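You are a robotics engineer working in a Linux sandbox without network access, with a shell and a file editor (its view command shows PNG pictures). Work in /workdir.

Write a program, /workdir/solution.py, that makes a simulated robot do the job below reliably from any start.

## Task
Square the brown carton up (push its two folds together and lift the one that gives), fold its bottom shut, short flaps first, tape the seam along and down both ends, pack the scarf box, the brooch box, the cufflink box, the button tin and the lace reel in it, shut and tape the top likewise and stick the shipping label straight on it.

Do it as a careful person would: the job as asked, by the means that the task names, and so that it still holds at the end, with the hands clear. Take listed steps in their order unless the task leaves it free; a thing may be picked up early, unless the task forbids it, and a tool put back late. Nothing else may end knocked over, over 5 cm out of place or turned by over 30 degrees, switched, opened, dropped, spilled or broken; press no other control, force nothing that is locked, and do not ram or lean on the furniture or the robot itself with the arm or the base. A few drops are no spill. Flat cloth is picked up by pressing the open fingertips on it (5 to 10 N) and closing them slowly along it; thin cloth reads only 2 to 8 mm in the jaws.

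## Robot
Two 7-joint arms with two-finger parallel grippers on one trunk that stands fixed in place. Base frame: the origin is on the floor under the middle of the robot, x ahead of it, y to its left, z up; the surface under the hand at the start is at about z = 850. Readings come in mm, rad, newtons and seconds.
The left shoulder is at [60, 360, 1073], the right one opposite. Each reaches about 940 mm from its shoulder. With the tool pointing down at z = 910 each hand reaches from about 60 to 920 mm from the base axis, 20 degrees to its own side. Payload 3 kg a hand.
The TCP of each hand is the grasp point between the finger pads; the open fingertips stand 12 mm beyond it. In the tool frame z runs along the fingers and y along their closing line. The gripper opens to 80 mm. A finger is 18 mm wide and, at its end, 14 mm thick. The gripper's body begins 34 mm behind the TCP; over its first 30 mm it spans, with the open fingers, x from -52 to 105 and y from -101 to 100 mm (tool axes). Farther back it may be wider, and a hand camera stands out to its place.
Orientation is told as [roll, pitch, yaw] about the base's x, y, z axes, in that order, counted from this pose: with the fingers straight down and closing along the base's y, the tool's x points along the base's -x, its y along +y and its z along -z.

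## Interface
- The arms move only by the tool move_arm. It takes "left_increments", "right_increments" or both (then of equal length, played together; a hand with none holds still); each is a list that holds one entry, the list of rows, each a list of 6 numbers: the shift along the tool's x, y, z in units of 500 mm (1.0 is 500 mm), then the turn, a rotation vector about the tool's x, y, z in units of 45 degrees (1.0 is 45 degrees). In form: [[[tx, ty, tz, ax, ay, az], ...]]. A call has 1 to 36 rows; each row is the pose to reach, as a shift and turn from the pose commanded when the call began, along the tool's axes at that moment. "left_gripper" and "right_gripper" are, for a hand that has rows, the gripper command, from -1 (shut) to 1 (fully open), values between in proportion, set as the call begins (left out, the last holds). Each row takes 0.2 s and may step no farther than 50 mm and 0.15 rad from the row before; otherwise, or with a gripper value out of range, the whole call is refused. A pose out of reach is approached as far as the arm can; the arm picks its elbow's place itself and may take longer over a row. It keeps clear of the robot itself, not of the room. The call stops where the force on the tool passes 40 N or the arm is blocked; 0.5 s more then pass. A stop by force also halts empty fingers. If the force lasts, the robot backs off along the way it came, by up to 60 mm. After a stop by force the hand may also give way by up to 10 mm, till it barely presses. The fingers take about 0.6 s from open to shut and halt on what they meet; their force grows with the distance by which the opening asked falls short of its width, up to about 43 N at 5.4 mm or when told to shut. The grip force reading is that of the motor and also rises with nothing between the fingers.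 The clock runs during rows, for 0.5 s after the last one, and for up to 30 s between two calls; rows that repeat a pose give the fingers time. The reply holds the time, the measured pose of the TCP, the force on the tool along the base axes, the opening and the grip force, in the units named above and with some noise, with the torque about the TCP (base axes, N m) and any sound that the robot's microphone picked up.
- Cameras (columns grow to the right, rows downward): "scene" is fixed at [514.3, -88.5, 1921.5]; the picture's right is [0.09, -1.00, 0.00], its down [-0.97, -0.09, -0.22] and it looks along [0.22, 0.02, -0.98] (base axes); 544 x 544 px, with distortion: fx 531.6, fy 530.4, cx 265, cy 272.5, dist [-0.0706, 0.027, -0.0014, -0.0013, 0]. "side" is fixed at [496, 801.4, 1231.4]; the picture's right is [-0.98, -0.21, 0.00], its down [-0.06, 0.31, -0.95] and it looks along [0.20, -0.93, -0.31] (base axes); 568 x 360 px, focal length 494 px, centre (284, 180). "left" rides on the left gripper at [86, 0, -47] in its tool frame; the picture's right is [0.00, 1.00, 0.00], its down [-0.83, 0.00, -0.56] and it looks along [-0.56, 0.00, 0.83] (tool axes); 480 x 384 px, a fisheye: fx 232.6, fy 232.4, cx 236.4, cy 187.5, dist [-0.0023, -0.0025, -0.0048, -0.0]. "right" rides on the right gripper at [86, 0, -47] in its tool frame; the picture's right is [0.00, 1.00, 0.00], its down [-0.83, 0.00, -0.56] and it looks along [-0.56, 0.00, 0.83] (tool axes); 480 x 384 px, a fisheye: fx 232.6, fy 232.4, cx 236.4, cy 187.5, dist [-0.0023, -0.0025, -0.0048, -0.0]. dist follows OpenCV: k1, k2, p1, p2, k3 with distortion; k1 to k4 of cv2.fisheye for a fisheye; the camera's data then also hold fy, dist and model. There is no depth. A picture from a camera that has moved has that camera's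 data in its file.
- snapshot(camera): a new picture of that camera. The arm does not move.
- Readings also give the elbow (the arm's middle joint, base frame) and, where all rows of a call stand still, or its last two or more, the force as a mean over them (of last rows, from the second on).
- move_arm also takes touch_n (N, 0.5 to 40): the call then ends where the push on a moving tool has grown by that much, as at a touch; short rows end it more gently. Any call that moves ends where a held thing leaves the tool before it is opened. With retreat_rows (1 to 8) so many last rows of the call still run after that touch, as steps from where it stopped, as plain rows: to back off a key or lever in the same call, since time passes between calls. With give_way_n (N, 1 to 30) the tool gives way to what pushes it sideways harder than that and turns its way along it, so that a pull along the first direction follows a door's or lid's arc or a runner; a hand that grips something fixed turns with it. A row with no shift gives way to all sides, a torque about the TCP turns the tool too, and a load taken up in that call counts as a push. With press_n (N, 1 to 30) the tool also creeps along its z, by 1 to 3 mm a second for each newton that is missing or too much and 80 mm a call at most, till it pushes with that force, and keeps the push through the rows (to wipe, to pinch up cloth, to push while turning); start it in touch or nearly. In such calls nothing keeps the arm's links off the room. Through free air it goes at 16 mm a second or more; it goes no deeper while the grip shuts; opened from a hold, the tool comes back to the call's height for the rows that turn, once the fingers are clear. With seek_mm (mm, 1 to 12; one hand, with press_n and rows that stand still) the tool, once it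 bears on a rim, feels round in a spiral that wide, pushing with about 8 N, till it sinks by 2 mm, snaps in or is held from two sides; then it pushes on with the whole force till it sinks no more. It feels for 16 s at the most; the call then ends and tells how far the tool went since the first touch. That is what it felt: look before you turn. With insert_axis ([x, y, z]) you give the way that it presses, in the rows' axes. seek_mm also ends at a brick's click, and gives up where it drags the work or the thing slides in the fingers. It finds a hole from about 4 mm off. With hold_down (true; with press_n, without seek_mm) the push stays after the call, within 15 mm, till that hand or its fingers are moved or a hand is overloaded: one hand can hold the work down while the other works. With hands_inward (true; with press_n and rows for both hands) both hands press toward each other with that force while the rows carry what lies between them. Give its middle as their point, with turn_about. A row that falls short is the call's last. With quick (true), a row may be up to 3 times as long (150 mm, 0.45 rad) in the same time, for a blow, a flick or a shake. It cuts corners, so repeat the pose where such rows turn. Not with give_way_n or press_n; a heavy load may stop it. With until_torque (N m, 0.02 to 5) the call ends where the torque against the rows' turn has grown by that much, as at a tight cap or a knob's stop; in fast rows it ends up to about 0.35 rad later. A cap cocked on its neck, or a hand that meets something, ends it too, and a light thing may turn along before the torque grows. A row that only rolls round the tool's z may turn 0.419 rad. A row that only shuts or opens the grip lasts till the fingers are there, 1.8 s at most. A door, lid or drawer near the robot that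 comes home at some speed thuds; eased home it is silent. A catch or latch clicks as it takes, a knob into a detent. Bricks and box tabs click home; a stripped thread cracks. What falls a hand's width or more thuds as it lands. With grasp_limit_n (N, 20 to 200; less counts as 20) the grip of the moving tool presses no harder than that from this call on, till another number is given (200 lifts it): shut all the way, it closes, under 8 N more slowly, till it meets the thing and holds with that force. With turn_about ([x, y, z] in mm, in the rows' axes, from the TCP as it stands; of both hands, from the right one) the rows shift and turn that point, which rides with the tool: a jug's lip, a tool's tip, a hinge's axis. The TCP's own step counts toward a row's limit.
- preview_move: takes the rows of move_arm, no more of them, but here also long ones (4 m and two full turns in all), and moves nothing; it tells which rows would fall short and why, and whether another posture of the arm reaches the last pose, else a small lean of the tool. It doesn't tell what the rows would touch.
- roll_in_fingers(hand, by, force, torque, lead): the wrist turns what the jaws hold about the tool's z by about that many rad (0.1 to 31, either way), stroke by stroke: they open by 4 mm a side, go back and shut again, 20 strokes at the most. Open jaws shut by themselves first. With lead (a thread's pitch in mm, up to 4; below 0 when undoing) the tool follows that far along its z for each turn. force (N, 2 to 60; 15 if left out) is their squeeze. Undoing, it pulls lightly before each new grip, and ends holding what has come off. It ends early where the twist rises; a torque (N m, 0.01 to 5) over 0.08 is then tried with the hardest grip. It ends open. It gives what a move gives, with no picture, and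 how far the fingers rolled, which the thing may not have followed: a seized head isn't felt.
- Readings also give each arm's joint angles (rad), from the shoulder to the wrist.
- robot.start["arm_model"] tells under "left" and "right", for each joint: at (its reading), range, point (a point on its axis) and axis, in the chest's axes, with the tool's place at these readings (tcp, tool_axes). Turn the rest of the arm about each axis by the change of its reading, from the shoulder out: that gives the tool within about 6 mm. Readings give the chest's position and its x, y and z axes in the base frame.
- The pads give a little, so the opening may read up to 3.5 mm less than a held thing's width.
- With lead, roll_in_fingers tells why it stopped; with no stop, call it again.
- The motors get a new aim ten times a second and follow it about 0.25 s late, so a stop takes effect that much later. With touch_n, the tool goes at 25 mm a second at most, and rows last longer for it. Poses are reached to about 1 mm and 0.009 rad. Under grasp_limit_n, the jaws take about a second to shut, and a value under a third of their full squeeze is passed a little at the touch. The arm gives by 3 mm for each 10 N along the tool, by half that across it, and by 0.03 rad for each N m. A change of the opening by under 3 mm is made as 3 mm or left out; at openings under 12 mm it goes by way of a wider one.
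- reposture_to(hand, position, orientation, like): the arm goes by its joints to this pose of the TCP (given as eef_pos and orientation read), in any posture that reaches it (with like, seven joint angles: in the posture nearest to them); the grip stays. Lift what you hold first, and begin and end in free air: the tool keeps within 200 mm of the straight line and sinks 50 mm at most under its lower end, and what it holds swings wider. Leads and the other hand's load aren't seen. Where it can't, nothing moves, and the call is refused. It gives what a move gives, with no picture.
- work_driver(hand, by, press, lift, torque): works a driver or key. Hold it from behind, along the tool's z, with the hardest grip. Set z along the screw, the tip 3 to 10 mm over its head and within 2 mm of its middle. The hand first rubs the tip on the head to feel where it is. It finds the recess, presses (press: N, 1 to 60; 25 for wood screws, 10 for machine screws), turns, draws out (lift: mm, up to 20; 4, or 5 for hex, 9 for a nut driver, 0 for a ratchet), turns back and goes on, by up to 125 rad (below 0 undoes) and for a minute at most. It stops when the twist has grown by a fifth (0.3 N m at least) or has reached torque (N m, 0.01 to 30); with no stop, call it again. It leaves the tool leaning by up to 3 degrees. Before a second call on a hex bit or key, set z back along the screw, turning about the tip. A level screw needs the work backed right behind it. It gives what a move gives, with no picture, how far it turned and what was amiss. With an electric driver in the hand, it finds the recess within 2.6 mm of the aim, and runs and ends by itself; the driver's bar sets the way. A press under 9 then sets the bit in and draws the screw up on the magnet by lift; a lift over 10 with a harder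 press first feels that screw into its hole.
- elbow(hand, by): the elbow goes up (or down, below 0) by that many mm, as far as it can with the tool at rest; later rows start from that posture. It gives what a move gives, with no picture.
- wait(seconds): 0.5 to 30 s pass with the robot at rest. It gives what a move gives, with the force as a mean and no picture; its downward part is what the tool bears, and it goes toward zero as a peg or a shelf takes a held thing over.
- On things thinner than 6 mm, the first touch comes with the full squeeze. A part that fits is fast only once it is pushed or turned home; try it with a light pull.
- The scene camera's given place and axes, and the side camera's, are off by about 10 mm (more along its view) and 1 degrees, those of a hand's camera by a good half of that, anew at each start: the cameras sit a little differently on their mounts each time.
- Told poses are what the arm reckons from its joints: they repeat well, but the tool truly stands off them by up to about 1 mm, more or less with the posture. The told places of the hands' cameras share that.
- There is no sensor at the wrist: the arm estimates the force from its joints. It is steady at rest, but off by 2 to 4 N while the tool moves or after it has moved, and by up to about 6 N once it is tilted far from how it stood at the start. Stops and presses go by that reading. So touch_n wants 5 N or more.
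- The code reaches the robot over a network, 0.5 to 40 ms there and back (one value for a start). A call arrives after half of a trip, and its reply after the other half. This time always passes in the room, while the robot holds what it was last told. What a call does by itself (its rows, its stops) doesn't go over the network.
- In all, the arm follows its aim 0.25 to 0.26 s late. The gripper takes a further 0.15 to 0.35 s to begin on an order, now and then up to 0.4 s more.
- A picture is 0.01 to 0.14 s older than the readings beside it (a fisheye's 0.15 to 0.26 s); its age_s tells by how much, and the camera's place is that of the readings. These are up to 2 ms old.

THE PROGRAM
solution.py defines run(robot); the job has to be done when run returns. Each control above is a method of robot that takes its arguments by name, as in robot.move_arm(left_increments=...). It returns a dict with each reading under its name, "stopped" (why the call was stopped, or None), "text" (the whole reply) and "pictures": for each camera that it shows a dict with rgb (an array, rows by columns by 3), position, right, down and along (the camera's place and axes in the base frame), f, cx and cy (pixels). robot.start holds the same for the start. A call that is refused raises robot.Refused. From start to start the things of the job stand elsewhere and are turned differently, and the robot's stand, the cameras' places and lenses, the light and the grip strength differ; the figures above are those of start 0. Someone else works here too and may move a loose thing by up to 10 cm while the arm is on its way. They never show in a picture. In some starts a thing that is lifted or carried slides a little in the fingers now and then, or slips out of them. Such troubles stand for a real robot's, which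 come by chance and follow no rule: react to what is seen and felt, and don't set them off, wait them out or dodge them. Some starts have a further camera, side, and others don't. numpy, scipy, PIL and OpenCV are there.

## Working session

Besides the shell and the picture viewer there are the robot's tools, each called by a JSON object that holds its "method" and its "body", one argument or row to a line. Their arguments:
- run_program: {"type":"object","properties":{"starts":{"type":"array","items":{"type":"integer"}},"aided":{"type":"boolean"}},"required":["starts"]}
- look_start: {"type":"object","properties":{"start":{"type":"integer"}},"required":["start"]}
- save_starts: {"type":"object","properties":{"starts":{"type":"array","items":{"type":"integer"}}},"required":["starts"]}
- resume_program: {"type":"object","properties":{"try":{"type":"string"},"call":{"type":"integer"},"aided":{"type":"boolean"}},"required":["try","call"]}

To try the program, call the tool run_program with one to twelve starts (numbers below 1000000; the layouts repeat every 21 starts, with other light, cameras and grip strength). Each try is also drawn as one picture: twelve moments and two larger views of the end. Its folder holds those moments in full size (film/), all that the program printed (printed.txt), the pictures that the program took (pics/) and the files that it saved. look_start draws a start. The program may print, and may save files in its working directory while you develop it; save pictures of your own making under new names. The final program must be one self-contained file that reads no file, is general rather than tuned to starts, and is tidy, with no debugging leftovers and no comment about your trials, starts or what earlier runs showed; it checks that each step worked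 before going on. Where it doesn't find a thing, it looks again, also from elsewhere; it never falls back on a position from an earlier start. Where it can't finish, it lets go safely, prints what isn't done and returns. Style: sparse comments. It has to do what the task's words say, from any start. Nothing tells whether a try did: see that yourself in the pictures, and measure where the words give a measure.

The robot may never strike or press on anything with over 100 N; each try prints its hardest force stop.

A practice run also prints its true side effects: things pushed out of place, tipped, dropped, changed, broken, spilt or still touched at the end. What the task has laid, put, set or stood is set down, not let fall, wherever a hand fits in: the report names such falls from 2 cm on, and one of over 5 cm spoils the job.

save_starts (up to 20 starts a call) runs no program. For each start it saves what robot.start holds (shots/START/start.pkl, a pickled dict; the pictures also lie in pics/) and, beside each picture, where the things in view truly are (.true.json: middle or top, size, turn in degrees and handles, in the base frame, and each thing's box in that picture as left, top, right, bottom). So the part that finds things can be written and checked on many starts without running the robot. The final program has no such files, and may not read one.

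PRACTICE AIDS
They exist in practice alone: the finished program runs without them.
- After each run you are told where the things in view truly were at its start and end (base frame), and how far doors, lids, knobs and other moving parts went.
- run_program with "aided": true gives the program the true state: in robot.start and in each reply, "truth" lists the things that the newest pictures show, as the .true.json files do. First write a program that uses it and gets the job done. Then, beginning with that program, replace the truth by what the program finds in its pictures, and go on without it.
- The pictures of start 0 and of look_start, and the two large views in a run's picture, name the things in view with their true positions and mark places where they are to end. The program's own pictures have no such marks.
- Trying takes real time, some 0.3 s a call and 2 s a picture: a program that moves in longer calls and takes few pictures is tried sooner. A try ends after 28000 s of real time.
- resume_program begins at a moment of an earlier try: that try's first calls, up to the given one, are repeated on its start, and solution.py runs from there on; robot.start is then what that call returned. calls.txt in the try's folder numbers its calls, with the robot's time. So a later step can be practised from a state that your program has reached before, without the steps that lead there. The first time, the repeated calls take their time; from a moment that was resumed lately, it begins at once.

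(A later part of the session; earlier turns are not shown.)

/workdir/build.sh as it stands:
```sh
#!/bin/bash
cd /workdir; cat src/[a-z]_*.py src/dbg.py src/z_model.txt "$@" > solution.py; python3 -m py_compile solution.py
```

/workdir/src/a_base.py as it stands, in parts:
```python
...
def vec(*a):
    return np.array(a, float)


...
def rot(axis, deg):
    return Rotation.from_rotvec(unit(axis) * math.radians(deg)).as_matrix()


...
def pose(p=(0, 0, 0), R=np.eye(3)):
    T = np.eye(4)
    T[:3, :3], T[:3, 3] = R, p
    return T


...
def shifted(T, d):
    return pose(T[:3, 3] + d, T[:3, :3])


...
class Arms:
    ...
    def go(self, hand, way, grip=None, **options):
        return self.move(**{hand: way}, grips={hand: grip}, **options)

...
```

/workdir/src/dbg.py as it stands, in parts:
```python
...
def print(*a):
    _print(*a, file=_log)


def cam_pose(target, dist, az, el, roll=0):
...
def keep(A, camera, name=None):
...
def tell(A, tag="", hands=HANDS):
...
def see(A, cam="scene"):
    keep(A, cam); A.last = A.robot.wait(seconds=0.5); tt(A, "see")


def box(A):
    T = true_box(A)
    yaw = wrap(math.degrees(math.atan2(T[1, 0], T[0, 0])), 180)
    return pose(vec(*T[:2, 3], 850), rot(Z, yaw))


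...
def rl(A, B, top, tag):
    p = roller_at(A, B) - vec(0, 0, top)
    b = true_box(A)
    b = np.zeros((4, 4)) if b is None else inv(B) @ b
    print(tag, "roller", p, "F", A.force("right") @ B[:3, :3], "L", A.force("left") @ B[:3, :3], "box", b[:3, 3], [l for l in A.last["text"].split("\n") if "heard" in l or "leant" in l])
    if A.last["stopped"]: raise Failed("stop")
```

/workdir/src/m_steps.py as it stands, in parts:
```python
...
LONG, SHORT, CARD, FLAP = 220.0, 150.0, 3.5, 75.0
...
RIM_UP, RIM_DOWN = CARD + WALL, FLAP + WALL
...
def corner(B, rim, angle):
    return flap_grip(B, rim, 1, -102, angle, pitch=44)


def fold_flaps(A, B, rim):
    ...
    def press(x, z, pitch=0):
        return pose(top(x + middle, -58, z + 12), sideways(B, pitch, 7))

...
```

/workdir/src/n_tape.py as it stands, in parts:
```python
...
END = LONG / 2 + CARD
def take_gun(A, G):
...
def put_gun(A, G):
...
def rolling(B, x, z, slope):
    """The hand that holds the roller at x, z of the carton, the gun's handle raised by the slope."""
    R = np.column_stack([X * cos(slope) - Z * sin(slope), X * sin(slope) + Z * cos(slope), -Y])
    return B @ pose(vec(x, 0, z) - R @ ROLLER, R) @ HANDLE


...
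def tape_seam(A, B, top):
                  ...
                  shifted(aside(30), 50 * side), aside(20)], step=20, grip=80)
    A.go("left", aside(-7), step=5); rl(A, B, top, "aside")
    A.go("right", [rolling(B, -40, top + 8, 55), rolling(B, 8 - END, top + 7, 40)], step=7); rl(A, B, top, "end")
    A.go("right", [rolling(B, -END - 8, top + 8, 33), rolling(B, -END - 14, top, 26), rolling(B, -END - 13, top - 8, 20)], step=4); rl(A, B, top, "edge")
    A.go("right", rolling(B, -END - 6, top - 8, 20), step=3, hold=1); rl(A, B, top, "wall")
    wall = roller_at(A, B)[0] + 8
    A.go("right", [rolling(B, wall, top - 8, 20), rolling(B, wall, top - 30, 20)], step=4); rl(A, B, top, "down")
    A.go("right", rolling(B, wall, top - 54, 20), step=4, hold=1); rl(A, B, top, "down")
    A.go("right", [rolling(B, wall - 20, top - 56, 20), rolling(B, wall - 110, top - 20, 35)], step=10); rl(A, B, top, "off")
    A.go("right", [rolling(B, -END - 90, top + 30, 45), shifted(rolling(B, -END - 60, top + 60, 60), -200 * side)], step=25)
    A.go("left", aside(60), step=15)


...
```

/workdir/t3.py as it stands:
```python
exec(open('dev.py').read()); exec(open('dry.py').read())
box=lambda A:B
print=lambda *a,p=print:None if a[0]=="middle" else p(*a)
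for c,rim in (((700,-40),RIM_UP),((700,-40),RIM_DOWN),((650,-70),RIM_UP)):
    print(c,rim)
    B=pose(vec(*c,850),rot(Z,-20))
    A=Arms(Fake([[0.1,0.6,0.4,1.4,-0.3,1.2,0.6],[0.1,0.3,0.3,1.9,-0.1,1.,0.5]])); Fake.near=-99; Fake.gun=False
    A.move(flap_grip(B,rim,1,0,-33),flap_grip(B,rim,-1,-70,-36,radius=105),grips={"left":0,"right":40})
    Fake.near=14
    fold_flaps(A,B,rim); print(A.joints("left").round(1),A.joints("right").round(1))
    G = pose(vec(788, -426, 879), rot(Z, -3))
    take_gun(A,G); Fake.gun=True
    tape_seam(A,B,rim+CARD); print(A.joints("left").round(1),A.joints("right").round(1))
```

```bash
cd /workdir && sed -i 's/-102, angle, pitch=44)/-102, angle, pitch=47)/; s/top(x + middle, -58, z + 12), sideways(B, pitch, 7)/top(x + middle, -60, z + 12), sideways(B, pitch, 5)/' src/m_steps.py && sed -i 's/if a\[0\]=="middle"/if str(a[0])=="middle"/' t3.py && python3 t3.py | cut -c1-140 | head -50
```

```text
(700, -40) 104.9
  ~~ hands 9 black/bar fold_flaps:224:A.go("left", [corner(B, rim, 20), corner(B, rim, 42)], turn=
  ~~ hands 11 black/bar fold_flaps:225:A.go("right", [press(0, 80), pose(top(30, -150, 100), sidewa
[ 0.7  0.3 -0.2  2.1 -0.8  0.1  1. ] [-0.9  0.4  1.2  2.   0.5  0.6 -1.4]
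[-0.2  0.8  0.8  1.3  0.2  1.2 -1.6] [ 0.2 -0.8  0.   2.9  1.9  1.1  0.5]
(700, -40) 176.4
  ~~ hands 9 black/bar fold_flaps:224:A.go("left", [corner(B, rim, 20), corner(B, rim, 42)], turn=
  ~~ hands 11 black/bar fold_flaps:225:A.go("right", [press(0, 80), pose(top(30, -150, 100), sidewa
[ 0.2  0.2  0.3  2.1 -0.8  0.3  0.9] [-0.8  0.2  1.   1.9  0.7  0.8 -1.4]
[-0.1  0.7  0.6  1.2  0.3  1.3 -1.6] [ 0.3 -0.9 -0.   2.7  1.8  1.   0.7]
(650, -70) 104.9
  ~~ hands 9 black/bar fold_flaps:224:A.go("left", [corner(B, rim, 20), corner(B, rim, 42)], turn=
  ~~ hands 11 black/bar fold_flaps:225:A.go("right", [press(0, 80), pose(top(30, -150, 100), sidewa
[ 0.4  0.3  0.2  2.1 -1.2  0.2  1.3] [-1.3  0.8  1.6  2.2 -0.1  0.5 -1. ]
[-0.2  0.7  0.8  1.6  0.2  1.  -1.6] [ 0.3 -1.1 -0.1  3.   1.7  1.   0.6]
```

```bash
cd /workdir && grep -h "roller" runs/046_start2/log.txt | cut -c1-150; python3 - <<'E'
s=open('/workdir/src/n_tape.py').read()
s=s.replace('''    A.go("right", [rolling(B, wall - 20, top - 56, 20), rolling(B, wall - 110, top - 20, 35)], step=10); rl(A, B, top, "off")
    A.go("right", [rolling(B, -END - 90, top + 30, 45), shifted(rolling(B, -END - 60, top + 60, 60), -200 * side)], step=25)
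''','''    A.go("right", [rolling(B, wall - 20, top - 56, 20), shifted(rolling(B, wall - 60, top - 20, 35), -80 * side)], step=10); rl(A, B, top, "off")
    A.go("right", shifted(rolling(B, -END - 50, top + 60, 60), -200 * side), step=25)
''')
open('/workdir/src/n_tape.py','w').write(s)
E
cat > exp/e27.py <<'E'


def main(A):
    B = pose(vec(700, -40, 850), rot(Z, -20))
    fold_flaps(A, B, RIM_UP); see(A)
    B = box(A)
    G = pose(vec(788, -426, 879), rot(Z, -3))
    take_gun(A, G)
    tape_seam(A, B, RIM_UP + CARD)
    put_gun(A, G)
    keep(A, "left")
    A.go("left", shifted(A.cmd["left"], vec(-100, 150, 80)))
    L = vec(984, -318, 925)
    for az, el, d in ((0, 60, 260), (0, 25, 230), (35, 20, 260)):
        A.go("right", cam_pose(L - 40 * X, d, az, el)); tell(A, "cam", ["right"]); keep(A, "right")
    see(A)
    print([t for t in A.truth if "label" in t["name"] or "tape" in t["name"]])
E
./build.sh exp/e27.py; grep -n "snapshot" runs/056_start2/calls.txt | tail -3
```

```text
free roller [142.4  -0.6 -53.8] F [-3.9  4.8 -7.1] L [ 0.2 -0.4 17.5] box [  0.   -0.  126.3] []
wall roller [124.5  -1.3 -54.1] F [ 2.4  5.1 -7.2] L [-0.6 -0.3 17.8] box [ -0.    0.2 126.6] []
wall roller [122.9  -1.3 -53.8] F [ 2.3  5.6 -7.8] L [-0.3 -0.1 17.7] box [ -0.    0.2 126.6] []
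up roller [122.   -1.9 -29.9] F [-0.   4.7 -8.1] L [-0.8  0.5 18. ] box [ -0.    0.2 126.7] ['heard: rip']
up roller [120.9  -1.8  -2. ] F [ 0.3  4.7 -8.6] L [-0.1  0.7 18.6] box [  0.1  -0.  126.7] ['heard: rip']
edge roller [111.8   0.1   9.8] F [-1.4  6.1 -3.8] L [ 1.3  0.7 17.9] box [  0.   -0.  126.3] ['heard: rip']
mid roller [24.9 -1.8 11.4] F [-2.   5.2 -0.8] L [ 1.8  0.5 17.9] box [  0.   -0.1 126.3] ['heard: rip, rip']
aside roller [25.1  0.1 11.9] F [-3.8  5.7  1.2] L [ 1.5 -1.9 18.2] box [ -2.4   1.  126.3] []
end roller [-104.1    0.1   11.7] F [-3.2  5.3 -1.8] L [ 0.9 -1.9 17. ] box [ -2.4   1.  126.3] ['heard: rip, rip, rip, rip']
edge roller [-128.5    0.8   -7.7] F [-4.8  5.2 -6.2] L [ 1.  -2.  16.9] box [ -2.4   1.  126.3] []
wall roller [-124.3    1.2   -8.5] F [-10.2   5.2  -7.7] L [ 1.1 -2.1 16.7] box [  0.6   0.5 126.3] ['heard: rip']
down roller [-120.7    1.1  -30.3] F [-8.4  5.3 -5.8] L [ 1.1 -2.  16.9] box [  3.5   0.5 126.3] ['heard: rip']
down roller [-120.6    0.9  -54.6] F [-8.6  4.8 -6.5] L [ 1.2 -1.8 16.8] box [  3.5   0.4 126.3] ['heard: rip']
off roller [-227.2   -1.1  -17.7] F [-3.   5.1 -8.9] L [ 1.2 -1.1 17. ] box [  3.5   0.4 126.3] ['heard: snap']
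238:238 512.7 s snapshot
269:269 566.0 s snapshot
283:283 595.0 s snapshot
```

```bash
cd /workdir && ls && cat exp/e27.py && wc -l src/*.py && cat src/a_base.py
```

```text
__pycache__
build.sh
dev.py
dry.py
exp
fit.py
last.sh
mont.py
pics
runs
shots
solution.py
src
start0
t1.py
t2.py
t3.py
t4.py
t5.py
t6.py
up.py
v
walls.py


def main(A):
    B = pose(vec(700, -40, 850), rot(Z, -20))
    fold_flaps(A, B, RIM_UP); see(A)
    B = box(A)
    G = pose(vec(788, -426, 879), rot(Z, -3))
    take_gun(A, G)
    tape_seam(A, B, RIM_UP + CARD)
    put_gun(A, G)
    keep(A, "left")
    A.go("left", shifted(A.cmd["left"], vec(-100, 150, 80)))
    L = vec(984, -318, 925)
    for az, el, d in ((0, 60, 260), (0, 25, 230), (35, 20, 260)):
        A.go("right", cam_pose(L - 40 * X, d, az, el)); tell(A, "cam", ["right"]); keep(A, "right")
    see(A)
    print([t for t in A.truth if "label" in t["name"] or "tape" in t["name"]])
  161 src/a_base.py
   46 src/b_kin.py
   51 src/c_cam.py
  131 src/dbg.py
  242 src/m_steps.py
  111 src/n_tape.py
   69 src/o_pack.py
  811 total
import math

import cv2
import numpy as np
from scipy.optimize import least_squares
from scipy.spatial.transform import Rotation, Slerp

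X, Y, Z = np.eye(3)
DOWN = np.diag([-1.0, 1.0, -1.0])
HANDS = ("left", "right")


class Failed(Exception):
    pass


def vec(*a):
    return np.array(a, float)


def unit(v):
    return np.asarray(v, float) / np.linalg.norm(v)


def rot(axis, deg):
    return Rotation.from_rotvec(unit(axis) * math.radians(deg)).as_matrix()


def rotvec(R):
    return Rotation.from_matrix(R).as_rotvec()


def wrap(deg, period=360.0):
    return (deg + period / 2) % period - period / 2


def pose(p=(0, 0, 0), R=np.eye(3)):
    T = np.eye(4)
    T[:3, :3], T[:3, 3] = R, p
    return T


def inv(T):
    return pose(-T[:3, :3].T @ T[:3, 3], T[:3, :3].T)


def apply(T, pts):
    return np.asarray(pts, float) @ T[:3, :3].T + T[:3, 3]


def shifted(T, d):
    return pose(T[:3, 3] + d, T[:3, :3])


def aim(z, x):
    """Tool axes with the fingers along z and the camera side towards x."""
    z = unit(z)
    x = unit(x - np.dot(x, z) * z)
    return np.column_stack([x, np.cross(z, x), z])


def turned(T, point, axis, deg):
    R = rot(axis, deg)
    return pose(point - R @ point, R) @ T


def blend(A, B, t):
    R = A[:3, :3] @ Rotation.from_rotvec(t * rotvec(A[:3, :3].T @ B[:3, :3])).as_matrix()
    return pose(A[:3, 3] + t * (B[:3, 3] - A[:3, 3]), R)


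def gap(A, B):
    return np.linalg.norm(A[:3, 3] - B[:3, 3]), np.linalg.norm(rotvec(A[:3, :3].T @ B[:3, :3]))


class Arms:
    """Moves both hands through poses given in the base frame."""

    def __init__(self, robot):
        self.robot = robot
        self.last = robot.start
        self.cmd = {h: self.at(h) for h in HANDS}
        self.chain = {h: Chain(robot.start, h) for h in HANDS}

    def at(self, hand):
        R = Rotation.from_euler("xyz", self.last[hand + "_orientation"]).as_matrix()
        return pose(self.last[hand + "_eef_pos"], R @ DOWN)

    def force(self, hand):
        return np.array(self.last[hand + "_force"])

    def width(self, hand):
        return self.last[hand + "_grip_width"]

    def joints(self, hand):
        return np.array(self.last[hand + "_joint angles"])

    def sync(self, *hands):
        for h in hands or HANDS:
            self.cmd[h] = self.at(h)

    def play(self, rows, grips=None, **options):
        args = dict(options)
        for h, poses in rows.items():
            back = inv(self.cmd[h])
            steps = [back @ T for T in poses]
            args[h + "_increments"] = [[[*map(float, S[:3, 3] / 500), *map(float, rotvec(S[:3, :3]) / (math.pi / 4))]
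                                        for S in steps]]
            if grips and grips.get(h) is not None:
                args[h + "_gripper"] = float(np.clip(grips[h] / 40 - 1, -1, 1))
        self.last = self.robot.move_arm(**args)
        short = [h for h in rows if h + " hand out of reach" in self.last["text"]]
        for h, poses in rows.items():
            self.cmd[h] = self.at(h) if self.last["stopped"] or h in short else poses[-1]
        if short:
            raise Failed(next(line for line in self.last["text"].split("\n") if "out of reach" in line))
        return self.last["stopped"]

    def move(self, left=None, right=None, step=40.0, turn=0.13, grips=None, hold=0, **options):
        """Goes through the given poses; returns why it stopped, or None."""
        ways = {h: [w] if isinstance(w, np.ndarray) else list(w)
                for h, w in zip(HANDS, (left, right)) if w is not None}
        count = max(map(len, ways.values()))
        ways = {h: [self.cmd[h]] + w + w[-1:] * (count - len(w)) for h, w in ways.items()}
        rows = {h: [] for h in ways}
        for i in range(count):
            gaps = [gap(w[i], w[i + 1]) for w in ways.values()]
            n = max(1, *(math.ceil(max(d / step, a / turn) - 1e-6) for d, a in gaps))
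            for h, w in ways.items():
                rows[h] += [blend(w[i], w[i + 1], (k + 1) / n) for k in range(n)]
        rows = {h: r + r[-1:] * hold for h, r in rows.items()}
        total = len(next(iter(rows.values())))
        for i in range(0, total, 36):
            stop = self.play({h: r[i:i + 36] for h, r in rows.items()}, grips if i == 0 else None, **options)
            if stop:
                return stop
        return None

    def go(self, hand, way, grip=None, **options):
        return self.move(**{hand: way}, grips={hand: grip}, **options)

    def grip(self, hand, width, **options):
        self.go(hand, self.cmd[hand], grip=width, hold=3, **options)
        return self.width(hand)

    def reposture(self, hand, T, like=None):
        angles = Rotation.from_matrix(T[:3, :3] @ DOWN).as_euler("xyz")
        args = {} if like is None else {"like": [float(q) for q in like]}
        self.last = self.robot.reposture_to(hand=hand, position=T[:3, 3].tolist(), orientation=angles.tolist(), **args)
        self.sync(hand)

    def ready(self, hand, T):
        """Rises clear of the table and takes the pose with the elbow out."""
        if self.cmd[hand][2, 3] < 1150:
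            here = self.cmd[hand][:3, 3]
            back = min(0, 620 - here[0])
            self.go(hand, [shifted(self.cmd[hand], vec(back * k, 0, (1160 - here[2]) * h)) for k, h in ((0.3, 0.6), (1, 1))])
        self.reposture(hand, T, self.chain[hand].elbow_out(T))

    def look(self, camera):
        return self.robot.snapshot(camera=camera)["pictures"][camera]
```

```bash
cd /workdir && cat src/m_steps.py src/n_tape.py
```

```text
# The carton, in mm. Its creases lie at the inner faces of the card.
LONG, SHORT, CARD, FLAP = 220.0, 150.0, 3.5, 75.0
WALL, SUNK = 101.4, 4.1
RIM_UP, RIM_DOWN = CARD + WALL, FLAP + WALL
TIP = vec(0, 0, 12)


def sin(deg):
    return math.sin(math.radians(deg))


def cos(deg):
    return math.cos(math.radians(deg))


def leaning(point, out, tilt, camera=1, corner=TIP):
    """A hand leaning towards `out`, its camera on that side (1) or opposite (-1), `corner` at the point."""
    R = aim(-Z * cos(tilt) - out * sin(tilt), camera * (out * cos(tilt) - Z * sin(tilt)))
    return pose(point - R @ corner, R)


def slide_flat(A, now, goal):
    hand = pose(vec(100, 0, 22), aim(-Z, -Y))
    A.go("right", shifted(now @ hand, 40 * Z), grip=80)
    A.go("right", shifted(now @ hand, 12 * Z))
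    A.go("right", shifted(now @ hand, -10 * Z), step=4, touch_n=6)
    hand[2, 3] += A.at("right")[2, 3] - (now @ hand)[2, 3] - 3
    A.go("right", [now @ hand, goal @ hand], step=8, turn=0.03, hold=1)
    A.go("right", shifted(goal @ hand, 60 * Z))


def square_up(A, F):
    o, u = F[:3, 3], F[:3, 0]

    def left(s, h):
        return leaning(o + s * u + h * Z, -u, 7, 1, vec(-9, 0, 12))

    def right(s, h, tilt=20):
        return leaning(o + s * u + h * Z, u, tilt, -1, vec(9, 0, 12))

    A.move(left(-122, 70), right(272, 70), grips={"left": 0, "right": 0})
    A.move(left(-118, 3.3), right(268, 8.2), step=10, hold=1)
    A.move(left(-106, 3.3), right(248, 8.2), step=2, hold=2)
    tell(A, "in")
    A.go("right", [right(98 + 150 * cos(a) + a / 5, 3 + 150 * sin(a)) for a in (6, 12, 20)], step=3)
    tell(A, "20"); tt(A)
    angles = (30, 45, 60, 75, 90, 106)
    lefts = [left(-110 - max(0, 36 - 59 * cos(a) / sin(a)), 12 if a > 70 else 4) for a in angles]
    rights = [right(110 + 146 * cos(a), CARD + 146 * sin(a), min(40, a)) for a in angles]
    A.move(lefts, rights, step=6, turn=0.06, hold=4)
    tell(A, "top"); tt(A)
    A.move(lefts[:1:-1], rights[:1:-1], step=8)
    A.move([left(-115, 12), left(-135, 40), left(-150, 200)], [right(215, 140, 40), right(250, 170, 40), right(280, 240)], step=15)


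def stand_up(A, F, shear, B):
    """Takes the lying tube by its upper bottom flap and stands it with that flap on the left."""
    u, v = F[:3, 0], F[:3, 1]
    hinge = apply(F, vec(SHORT * cos(shear), -WALL / 2, 1.5 * CARD + SHORT * sin(shear)))
    T = pose(hinge - 60 * v, aim(v, -u))
    A.go("left", shifted(A.cmd["left"], vec(-120, 0, 100)), grip=76)
    A.reposture("left", shifted(T, 220 * Z - 70 * v), like=[1.6, 0.7, -0.7, 1.9, -1.8, 0.9, 1.1])
    tell(A, "reposture", ["left"]); say(A)
    A.go("left", [shifted(T, -70 * v), T], step=25, hold=1)
    A.grip("left", 0)
    tell(A, "grip", ["left"]); tt(A); say(A)
    end = B @ pose(vec(0, (SHORT + CARD) / 2, RIM_DOWN + 60), DOWN)
    yaw = math.degrees(rotvec(end[:3, :3] @ (rot(-u, 90) @ T[:3, :3]).T)[2])
    way = [shifted(T, 60 * Z), shifted(T, 120 * Z)]
    for t in np.linspace(0, 1, 9)[1:]:
        R = rot(Z, yaw * t**1.5) @ rot(-u, 90 * min(1, 1.3 * t)) @ T[:3, :3]
        p = T[:3, 3] + t * (end - T)[:3, 3]
        way.append(pose(vec(p[0], p[1], B[2, 3] + np.interp(t, (0, 0.25, 0.7, 1), (270, 330, 310, 265))), R))
    A.go("left", way + [shifted(end, 15 * Z)], step=25, turn=0.11)
    tell(A, "turned", ["left"]); tt(A); say(A)
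    A.go("left", end, step=6, hold=1)
    tell(A, "down", ["left"]); tt(A)


def on_flap(B, rim, out, angle, radius, along=0.0):
    """Point and normal on the outside of the flap on the side `out` (carton axes), folded inwards by the angle."""
    hinge = out * vec(LONG, SHORT, 0) / 2 + (rim - SUNK * abs(out[0])) * Z + along * np.cross(Z, out)
    normal = out * cos(angle) + Z * sin(angle)
    return apply(B, hinge + radius * (Z * cos(angle) - out * sin(angle)) + CARD * normal), B[:3, :3] @ normal


def pushing(B, rim, out, angle, radius, R, along=0.0):
    """Fingertips with axes R rolling on a flap without slip; the jaws are shut if they close across the crease."""
    across = B[:3, :3] @ out @ R
    k = int(abs(across[1]) > abs(across[0]))
    corner = -(9, 14)[k] * np.sign(on_flap(B, rim, out, angle, 0)[1] @ R[:, k])
    point = on_flap(B, rim, out, angle, radius - corner * np.sign(across[k]), along)[0]
    return pose(point - R @ (TIP + corner * np.eye(3)[k]), R)


def flap_grip(B, rim, side, x, angle, shear=90.0, radius=60.0, pitch=0.0):
    hinge = vec(x, SHORT / 2, rim) + (side < 0) * vec(-SHORT * cos(shear), -SHORT * sin(shear), 0)
    return B @ turned(pose(hinge + vec(0, side * CARD / 2, radius), rot(Y, -pitch) @ DOWN), hinge, X, side * angle)


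def by_flaps(A, rim, xs, plan, **options):
    """Moves both hands on their long flaps through (carton frame, left angle, right angle)."""
    A.move(*zip(*[(flap_grip(T, rim, 1, xs[0], a), flap_grip(T, rim, -1, xs[1], b)) for T, a, b in plan]), step=20, turn=0.1, **options)


def splay_top(A, B, goal):
    xs = 0, -70
    take_flaps(A, B, RIM_UP, xs)
    up = shifted(goal, 100 * Z)
    by_flaps(A, RIM_UP, xs, [(B, -15, -15), (shifted(B, 20 * Z), -30, -30), (up, -50, -55), (up, -70, -80), (up, -85, -105)], hold=2)
    chk(A, "splayed"); say(A)
    by_flaps(A, RIM_UP, xs, [(up, -65, -80), (up, -42, -50), (shifted(goal, 10 * Z), -42, -50), (goal, -42, -50)], hold=1)
    chk(A, "down")
    A.grip("left", 40)
    A.go("left", [flap_grip(goal, RIM_UP, 1, 0, -42, radius=105), shifted(flap_grip(goal, RIM_UP, 1, 0, -30, radius=130), 20 * Z)], step=20)
    chk(A, "let go")


def release(A, hand, B, rim, x):
    side = 1 if hand == "left" else -1
    A.grip(hand, 40)
    A.go(hand, flap_grip(B, rim, side, x - 25, -36, radius=105), step=15)


def take_flaps(A, B, rim, xs, shear=90.0):
    grips = [flap_grip(B, rim, side, x, 0, shear) for side, x in zip((1, -1), xs)]
    for hand, side, T in zip(HANDS, (1, -1), grips):
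        A.ready(hand, pose(vec(*(T[:2, 3] + side * 70 * B[:2, 1] - 30 * B[:2, 0]), 1170), T[:3, :3]))
    A.move(*[shifted(T, 45 * Z) for T in grips], grips={"left": 60, "right": 76})
    A.move(*grips, step=15, hold=1)
    A.move(*grips, grips={"left": 0, "right": 0}, hold=3)
    tell(A, "both"); tt(A); say(A)


def set_square(A, B, goal):
    x = -45
    A.grip("left", 50)
    A.go("left", shifted(A.cmd["left"], 50 * Z))
    take_flaps(A, B, RIM_DOWN, (0, x), 54)
    plan = [(-15, 54), (-30, 54)] + [(-30, a) for a in (65, 80, 95, 110, 125, 138)]
    A.move(*zip(*[(flap_grip(B, RIM_DOWN, 1, 0, f), flap_grip(B, RIM_DOWN, -1, x, f, a)) for f, a in plan]), step=12, turn=0.08, hold=3)
    tell(A, "sheared"); tt(A)
    A.go("right", [flap_grip(B, RIM_DOWN, -1, x, -30, a) for a in (125, 110, 100, 90)], step=12)
    tell(A, "square"); tt(A)
    frames = [shifted(B, 6 * Z), shifted(blend(B, goal, 0.5), 6 * Z), shifted(goal, 6 * Z), goal]
    by_flaps(A, RIM_DOWN, (0, x), [(T, -30, -30) for T in frames] + [(goal, a, a) for a in (-45, -58, -68)], hold=3)
    by_flaps(A, RIM_DOWN, (0, x), [(goal, a, a) for a in (-50, -33)])
    release(A, "right", goal, RIM_DOWN, x)


def sideways(B, pitch, lean=0.0):
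    """Axes of the right hand with its jaws along the seam and its camera to the right."""
    return B[:3, :3] @ rot(X, -lean) @ aim(vec(sin(pitch), 0, -cos(pitch)), -Y)


def fold_short(A, B, rim, out):
    radius, first, last, along = (52, -15, 128, 0) if out[0] > 0 else (54, -25, 126, 20)

    def push(angle, lift=0, drawn=0):
        pitch, lean = (np.interp(angle, (10, 65), (28, 6)), np.interp(angle, (60, 110), (0, 8))) if out[0] > 0 else (np.interp(angle, (75, 120), (42, 32)), 0)
        T = pushing(B, rim, out, angle, radius, sideways(B, pitch, lean), along)
        return shifted(T, lift * Z + drawn * B[:3, :3] @ out)

    def caught():
        return A.at("right")[2, 3] - A.cmd["right"][2, 3] > 5

    start = push(first, B[2, 3] + rim + 100 - push(first)[2, 3])
    A.go("right", [shifted(A.cmd["right"], (start - A.cmd["right"])[2, 3] * Z), shifted(start, -40 * B[:3, 1]), start], grip=0)
    A.go("right", push(first), step=15)
    A.go("right", [push(a) for a in (0, 15, 30, 45, 60, 75)], step=5); chk(A, 75)
    # Where the walls are not quite square the flap catches on the rim, and is worked in by drawing it along.
    draws, drawn = iter((4, 8, 12, 16, 10, 4, -2, -8, 0, 8, 16)), 0
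    for angle in (81, 87, 93, 99, 105):
        A.go("right", push(angle, 0, drawn), step=4); chk(A, angle, ["right"])
        while caught():
            drawn = next(draws, None)
            if drawn is None:
                raise Failed("a short flap catches on the rim")
            A.go("right", push(angle, 0, drawn), step=4); chk(A, f"draw {drawn}", ["right"])
    radius -= drawn
    A.go("right", push(last), step=4, hold=1); chk(A, last)
    A.go("right", [push(90), push(65), push(50, 20)], step=8)
    chk(A, "off")


def corner(B, rim, angle):
    return flap_grip(B, rim, 1, -102, angle, pitch=47)


def fold_flaps(A, B, rim):
    ahead, side = B[:3, 0], B[:3, 1]

    def top(x, y, z):
        return apply(B, vec(x, y, rim + z))

    def press(x, z, pitch=0):
        return pose(top(x + middle, -60, z + 12), sideways(B, pitch, 5))

    def push(angle, lift=0):
        return shifted(pushing(B, rim, -Y, angle, 55, sideways(B, 0, -45), 40), lift * Z)

    def astride(angle, lift=0):
        point = on_flap(B, rim, Y, angle, 52, 85)[0] - 23 * side + lift * Z
        return leaning(point, -ahead, 38, corner=vec(9, 0, 12))

    A.go("left", flap_grip(B, rim, 1, 0, -22), turn=0.08)
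    fold_short(A, B, rim, -X)
    A.go("right", [shifted(A.cmd["right"], 40 * Z), pose(top(20, -110, 110), sideways(B, 20))])
    A.go("left", flap_grip(B, rim, 1, 0, -2), turn=0.08)
    A.grip("left", 52)
    A.go("left", [flap_grip(B, rim, 1, -96, -2, pitch=22), corner(B, rim, -2)], step=15)
    A.grip("left", 0); chk(A, "corner"); say(A)
    fold_short(A, B, rim, X)
    middle = 0
    A.go("right", press(-18, 75, 15), grip=80)
    keep(A, "right", "press")
    middle = (inv(B) @ box(A))[0, 3]; print("middle", middle)
    A.go("right", press(-20, 55, 15))
    A.go("right", [press(-12, 42, 15), press(-3, 27, 15)], step=5); chk(A, "near")
    A.go("right", [press(2, 15, 5), press(2, 8)], step=5); chk(A, "both")
    A.go("right", press(1, -5), step=5); chk(A, "pressed")
    A.go("left", [corner(B, rim, 20), corner(B, rim, 42)], turn=0.08); chk(A, 42)
    A.go("right", [press(0, 80), pose(top(30, -150, 100), sideways(B, 0, -15)), shifted(push(-50, 40), -35 * side)], step=25)
    chk(A, "out")
    A.go("right", [shifted(push(-50), -20 * side), push(-50)], step=10); chk(A, -50)
    A.go("right", [push(a) for a in (-30, 0, 25, 50, 75, 93)], step=6, hold=1); chk(A, 93)
    A.go("left", corner(B, rim, 18), turn=0.08)
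    A.grip("left", 46)
    A.go("left", astride(14), step=10); chk(A, "astride")
    A.go("left", [astride(a) for a in (30, 50, 75, 94)], step=6, hold=1); chk(A, 94)
    A.go("right", [push(93, 20), shifted(push(93, 110), -100 * side)], step=20); chk(A, "held")


def retake_top(A, B):
    T = flap_grip(B, RIM_UP, 1, 0, -37)
    A.ready("left", shifted(flap_grip(B, RIM_UP, 1, 0, 0), vec(-40, 150, 160)))
    A.go("left", [flap_grip(B, RIM_UP, 1, 0, -37, radius=130), T], step=25, grip=50)
    A.grip("left", 0, grasp_limit_n=200)
    by_flaps(A, RIM_UP, (0, -70), [(B, -30, -30), (B, -30, -8), (B, -30, -32)])
    release(A, "right", B, RIM_UP, -70)


# The tape gun's frame lies at its middle, x from the handle to the roller, z along the roll's axis.
HANDLE = pose(vec(-48, -16, -1), DOWN)
ROLLER = vec(139.5, -47, 0)
END = LONG / 2 + CARD


def take_gun(A, G):
    aside = shifted(G, vec(-20, 70, 0))
    A.ready("right", pose(vec(*(G @ HANDLE)[:2, 3] - (40, -30), 1160), (G @ HANDLE)[:3, :3]))
    A.go("right", shifted(G @ HANDLE, 70 * Z), grip=45)
    A.go("right", shifted(G @ HANDLE, 23 * Z), step=15, hold=1)
    A.grip("right", 0)
    A.go("right", shifted(aside @ HANDLE, 25 * Z), step=10, hold=1)
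    A.grip("right", 45)
    A.go("right", aside @ HANDLE, step=5, hold=1)
    A.grip("right", 0); chk(A, "gripped", ["right"]); gun_truth(A)
    A.go("right", shifted(aside @ HANDLE, 30 * Z), step=8)
    return aside


def put_gun(A, G):
    aside = shifted(G, vec(-20, 70, 0))
    here, over = A.cmd["right"], shifted(aside @ HANDLE, 120 * Z)
    A.go("right", [shifted(blend(here, over, 0.5), vec(0, -40, 70)), over, shifted(aside @ HANDLE, 15 * Z)], step=30, turn=0.11)
    A.go("right", aside @ HANDLE, step=4, hold=1); chk(A, "down", ["right"]); gun_truth(A)
    A.grip("right", 45)
    A.go("right", shifted(aside @ HANDLE, 23 * Z), step=8, hold=1)
    A.grip("right", 0)
    A.go("right", shifted(G @ HANDLE, 25 * Z), step=10, hold=1)
    A.grip("right", 45)
    A.go("right", shifted(G @ HANDLE, 120 * Z), step=20); chk(A, "back", ["right"]); gun_truth(A)


def rolling(B, x, z, slope):
    """The hand that holds the roller at x, z of the carton, the gun's handle raised by the slope."""
    R = np.column_stack([X * cos(slope) - Z * sin(slope), X * sin(slope) + Z * cos(slope), -Y])
    return B @ pose(vec(x, 0, z) - R @ ROLLER, R) @ HANDLE


def roller_at(A, B):
    return apply(inv(B) @ A.at("right") @ inv(HANDLE), ROLLER)


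def tape_seam(A, B, top):
    ahead, side = B[:3, 0], B[:3, 1]

    def aside(z):
        return leaning(apply(B, vec(-10, 64, top + z)), side, 38, corner=vec(9, 0, 12))

    here, over = A.cmd["right"], rolling(B, END + 40, top + 40, 80)
    A.go("right", [shifted(here, vec(-60, 0, 200)), shifted(blend(here, over, 0.5), vec(-40, -60, 150)), shifted(over, vec(-30, -80, 0)), over], step=25, turn=0.1)
    A.go("left", shifted(A.cmd["left"], -3.5 * Z), step=4)
    A.go("right", rolling(B, END + 30, top - 54, 85), step=15); rl(A, B, top, "free")
    A.go("right", rolling(B, END + 5, top - 54, 85), step=4, hold=1); rl(A, B, top, "wall")
    wall = roller_at(A, B)[0] - 8.5
    A.go("right", rolling(B, wall, top - 54, 85), step=4); rl(A, B, top, "wall")
    A.go("right", rolling(B, wall, top - 30, 85), step=4); rl(A, B, top, "up")
    A.go("right", rolling(B, wall, top - 3, 82), step=4); rl(A, B, top, "up")
    A.go("right", [rolling(B, wall - 1, top + 5, 78), rolling(B, wall - 7, top + 8.5, 74)], step=3); rl(A, B, top, "edge")
    A.go("right", rolling(B, 25, top + 8.5, 65), step=7); rl(A, B, top, "mid")
    here = A.cmd["left"]
    upright = leaning(apply(B, vec(-115, 130, top + 35)), unit(side / 2 - ahead), 22)
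    A.go("left", [shifted(here, 20 * Z - 20 * ahead), shifted(here, 30 * Z - 30 * ahead + 60 * side), upright,
                  shifted(aside(30), 50 * side), aside(20)], step=20, grip=80)
    A.go("left", aside(-7), step=5); rl(A, B, top, "aside")
    A.go("right", [rolling(B, -40, top + 8, 55), rolling(B, 8 - END, top + 7, 40)], step=7); rl(A, B, top, "end")
    A.go("right", [rolling(B, -END - 8, top + 8, 33), rolling(B, -END - 14, top, 26), rolling(B, -END - 13, top - 8, 20)], step=4); rl(A, B, top, "edge")
    A.go("right", rolling(B, -END - 6, top - 8, 20), step=3, hold=1); rl(A, B, top, "wall")
    wall = roller_at(A, B)[0] + 8
    A.go("right", [rolling(B, wall, top - 8, 20), rolling(B, wall, top - 30, 20)], step=4); rl(A, B, top, "down")
    A.go("right", rolling(B, wall, top - 54, 20), step=4, hold=1); rl(A, B, top, "down")
    A.go("right", [rolling(B, wall - 20, top - 56, 20), shifted(rolling(B, wall - 60, top - 20, 35), -80 * side)], step=10); rl(A, B, top, "off")
    A.go("right", shifted(rolling(B, -END - 50, top + 60, 60), -200 * side), step=25)
    A.go("left", aside(60), step=15)


def pinch(P, clear):
    """Both hands with their fingertips at the long walls, on the y axis of the frame P."""
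    return [P @ pose(out * (SHORT / 2 + CARD + clear) - 9 * X - R @ vec(9, 0, 12), R)
            for out in (Y, -Y) for R in [aim(-out * cos(15) + X * sin(15), -X)]]


def quarter_turn(A, first, last, corners):
    """Rolls the pinched carton by 90 degrees, its corners (in the pinch frame) clear of the table."""
    A.move(*pinch(first, -5), step=4, hold=1); chk(A, "pinch")
    way = []
    for t in np.linspace(0, 1, 11):
        P = blend(first, last, t)
        way.append(shifted(P, (apply(first, corners)[:, 2].min() + 15 - apply(P, corners)[:, 2].min()) * Z))
    A.move(*zip(*[pinch(P, -5) for P in way]), step=15, turn=0.1); chk(A, "turned")
    A.move(*pinch(last, -5), step=5, hold=1); chk(A, "down"); say(A)
    A.move(*pinch(last, 15), step=7)


def turn_over(A, B, goal):
    tall = RIM_DOWN + CARD
    corners = np.array([(x, 0, z) for x in (-END, END) for z in (-tall / 2, tall / 2)])
    stands = [B @ pose(tall / 2 * Z), goal @ pose(END * Z, rot(Y, 90)), goal @ pose(tall / 2 * Z, rot(Y, 180))]
    holds = [pose(vec(-30, 0, 50)), pose(vec(-35, 0, 12), rot(Y, -90))]
    first = stands[0] @ holds[0]
    over = pinch(shifted(first, 90 * Z), 50)
    for hand, T in zip(HANDS, over):
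        A.ready(hand, shifted(T, vec(-40, 0, 1170 - T[2, 3])))
    A.move(*zip(over, pinch(first, 15)), step=25, grips={"left": 20, "right": 20}); chk(A, "near"); say(A)
    for i, hold in enumerate(holds):
        if i:
            A.move(*zip(*[pinch(blend(stands[1] @ holds[0], stands[1] @ hold, t), 15) for t in (0.25, 0.5, 0.75, 1)]), turn=0.12)
        quarter_turn(A, stands[i] @ hold, stands[i + 1] @ hold, apply(inv(hold), corners))
    A.move(*pinch(shifted(stands[2] @ holds[1], 170 * Z), 70), step=25); chk(A, "off")
```

{"method": "resume_program", "body": {
  "try": "056_start2",
  "call": 239,
  "aided": true
}}

```text
start 2: the program ran to its end; ended at 693 s after 85 calls; force stops 0; side effects: none; picture: runs/058_start2/film.png
truly, at the start (base frame, mm): brown carton middle [715.0, -15.0, 852.0], turned -95.0 degrees; scarf box middle [686.0, 278.0, 872.0], turned 83.0 degrees; brown carton inside top [671.0, -11.0, 928.0], turned -95.0 degrees; brooch box middle [765.0, 220.0, 871.0], turned 83.0 degrees; cufflink box middle [776.0, 315.0, 873.0], turned 83.0 degrees; button tin middle [847.0, 210.0, 873.0], turned 83.0 degrees; lace reel middle [859.0, 305.0, 873.0], turned 83.0 degrees; shipping label middle [984.0, -318.0, 925.0], turned -89.0 degrees; brown carton back bottom flap middle [615.0, -157.0, 861.0], turned to 0.0 degrees (shut 90.0, open 0.0); brown carton right bottom flap middle [616.0, -192.0, 854.0], turned to -0.0 degrees (shut 90.0, open 0.0); brown carton back wall middle [703.0, -164.0, 861.0], turned to 178.0 degrees (shut 90.0, open 0.0); brown carton right wall middle [701.0, -199.0, 854.0], turned to 2.0 degrees (shut 90.0, open 0.0); brown carton front bottom flap middle [627.0, -8.0, 852.0],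 turned to 0.0 degrees (shut 90.0, open 0.0); brown carton left bottom flap middle [633.0, 27.0, 858.0], turned to 0.0 degrees (shut 90.0, open 0.0); brown carton back top flap middle [792.0, -171.0, 861.0], turned to 0.0 degrees (shut 90.0, open 0.0); brown carton left wall middle [718.0, 20.0, 858.0], turned to 2.0 degrees (shut 90.0, open 0.0)
truly, at the end (base frame, mm): brown carton middle [662.0, -101.0, 902.0], turned 156.0 degrees; scarf box middle [685.0, -47.0, 868.0], turned 65.0 degrees; brown carton inside top [693.0, -31.0, 858.0], turned 156.0 degrees; cufflink box middle [696.0, -21.0, 897.0], turned 65.0 degrees; button tin middle [673.0, -68.0, 922.0], turned -29.0 degrees; lace reel middle [694.0, -21.0, 927.0], turned -25.0 degrees; shipping label middle [984.0, -318.0, 925.0], turned -89.0 degrees; red tape gun middle [792.0, -426.0, 879.0], turned -3.0 degrees; brown carton back top flap middle [711.0, 13.0, 977.0], turned to 51.3 degrees (shut 90.0, open 0.0); brown carton right top flap middle [625.0, 0.0, 951.0], turned to 87.6 degrees (shut 90.0, open 0.0); label feeder middle [1010.0, -318.0, 887.0], turned -89.0 degrees; brown carton right wall middle [590.0, 15.0, 902.0], turned to 89.2 degrees (shut 90.0, open 0.0); brown carton back wall middle [723.0, 40.0, 903.0], turned to 90.8 degrees (shut 90.0, open 0.0); brown carton front top flap middle [670.0, -82.0, 985.0], turned to 33.4 degrees (shut 90.0, open 0.0); eyelet press lever middle [1045.0, -580.0, 1149.0], turned to -0.0 degrees (shut 0.0, open 50.0); order board middle [770.0, 267.0, 854.0], turned 83.0 degrees
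truly, parts that move: brown carton back bottom flap turns from 90 (shut) to 0 (open) degrees: 0 at the start, 0 to 89.9 on the way, 89.9 at the end; brown carton right bottom flap turns from 90 (shut) to 0 (open) degrees: -0 at the start, -0 to 89.7 on the way, 89.7 at the end; brown carton back wall turns from 90 (shut) to 0 (open) degrees: 178 at the start, 90.8 to 178 on the way, 90.8 at the end; brown carton right wall turns from 90 (shut) to 0 (open) degrees: 2 at the start, 2 to 89.2 on the way, 89.2 at the end; brown carton front bottom flap turns from 90 (shut) to 0 (open) degrees: 0 at the start, 0 to 89.9 on the way, 89.9 at the end; brown carton left bottom flap turns from 90 (shut) to 0 (open) degrees: 0 at the start, 0 to 89.7 on the way, 89.7 at the end; brown carton back top flap turns from 90 (shut) to 0 (open) degrees: 0 at the start, -36.9 to 90.3 on the way, 51.3 at the end; brown carton left wall turns from 90 (shut) to 0 (open) degrees: 2 at the start, 2 to 89.2 on the way, 89.1 at the end
```

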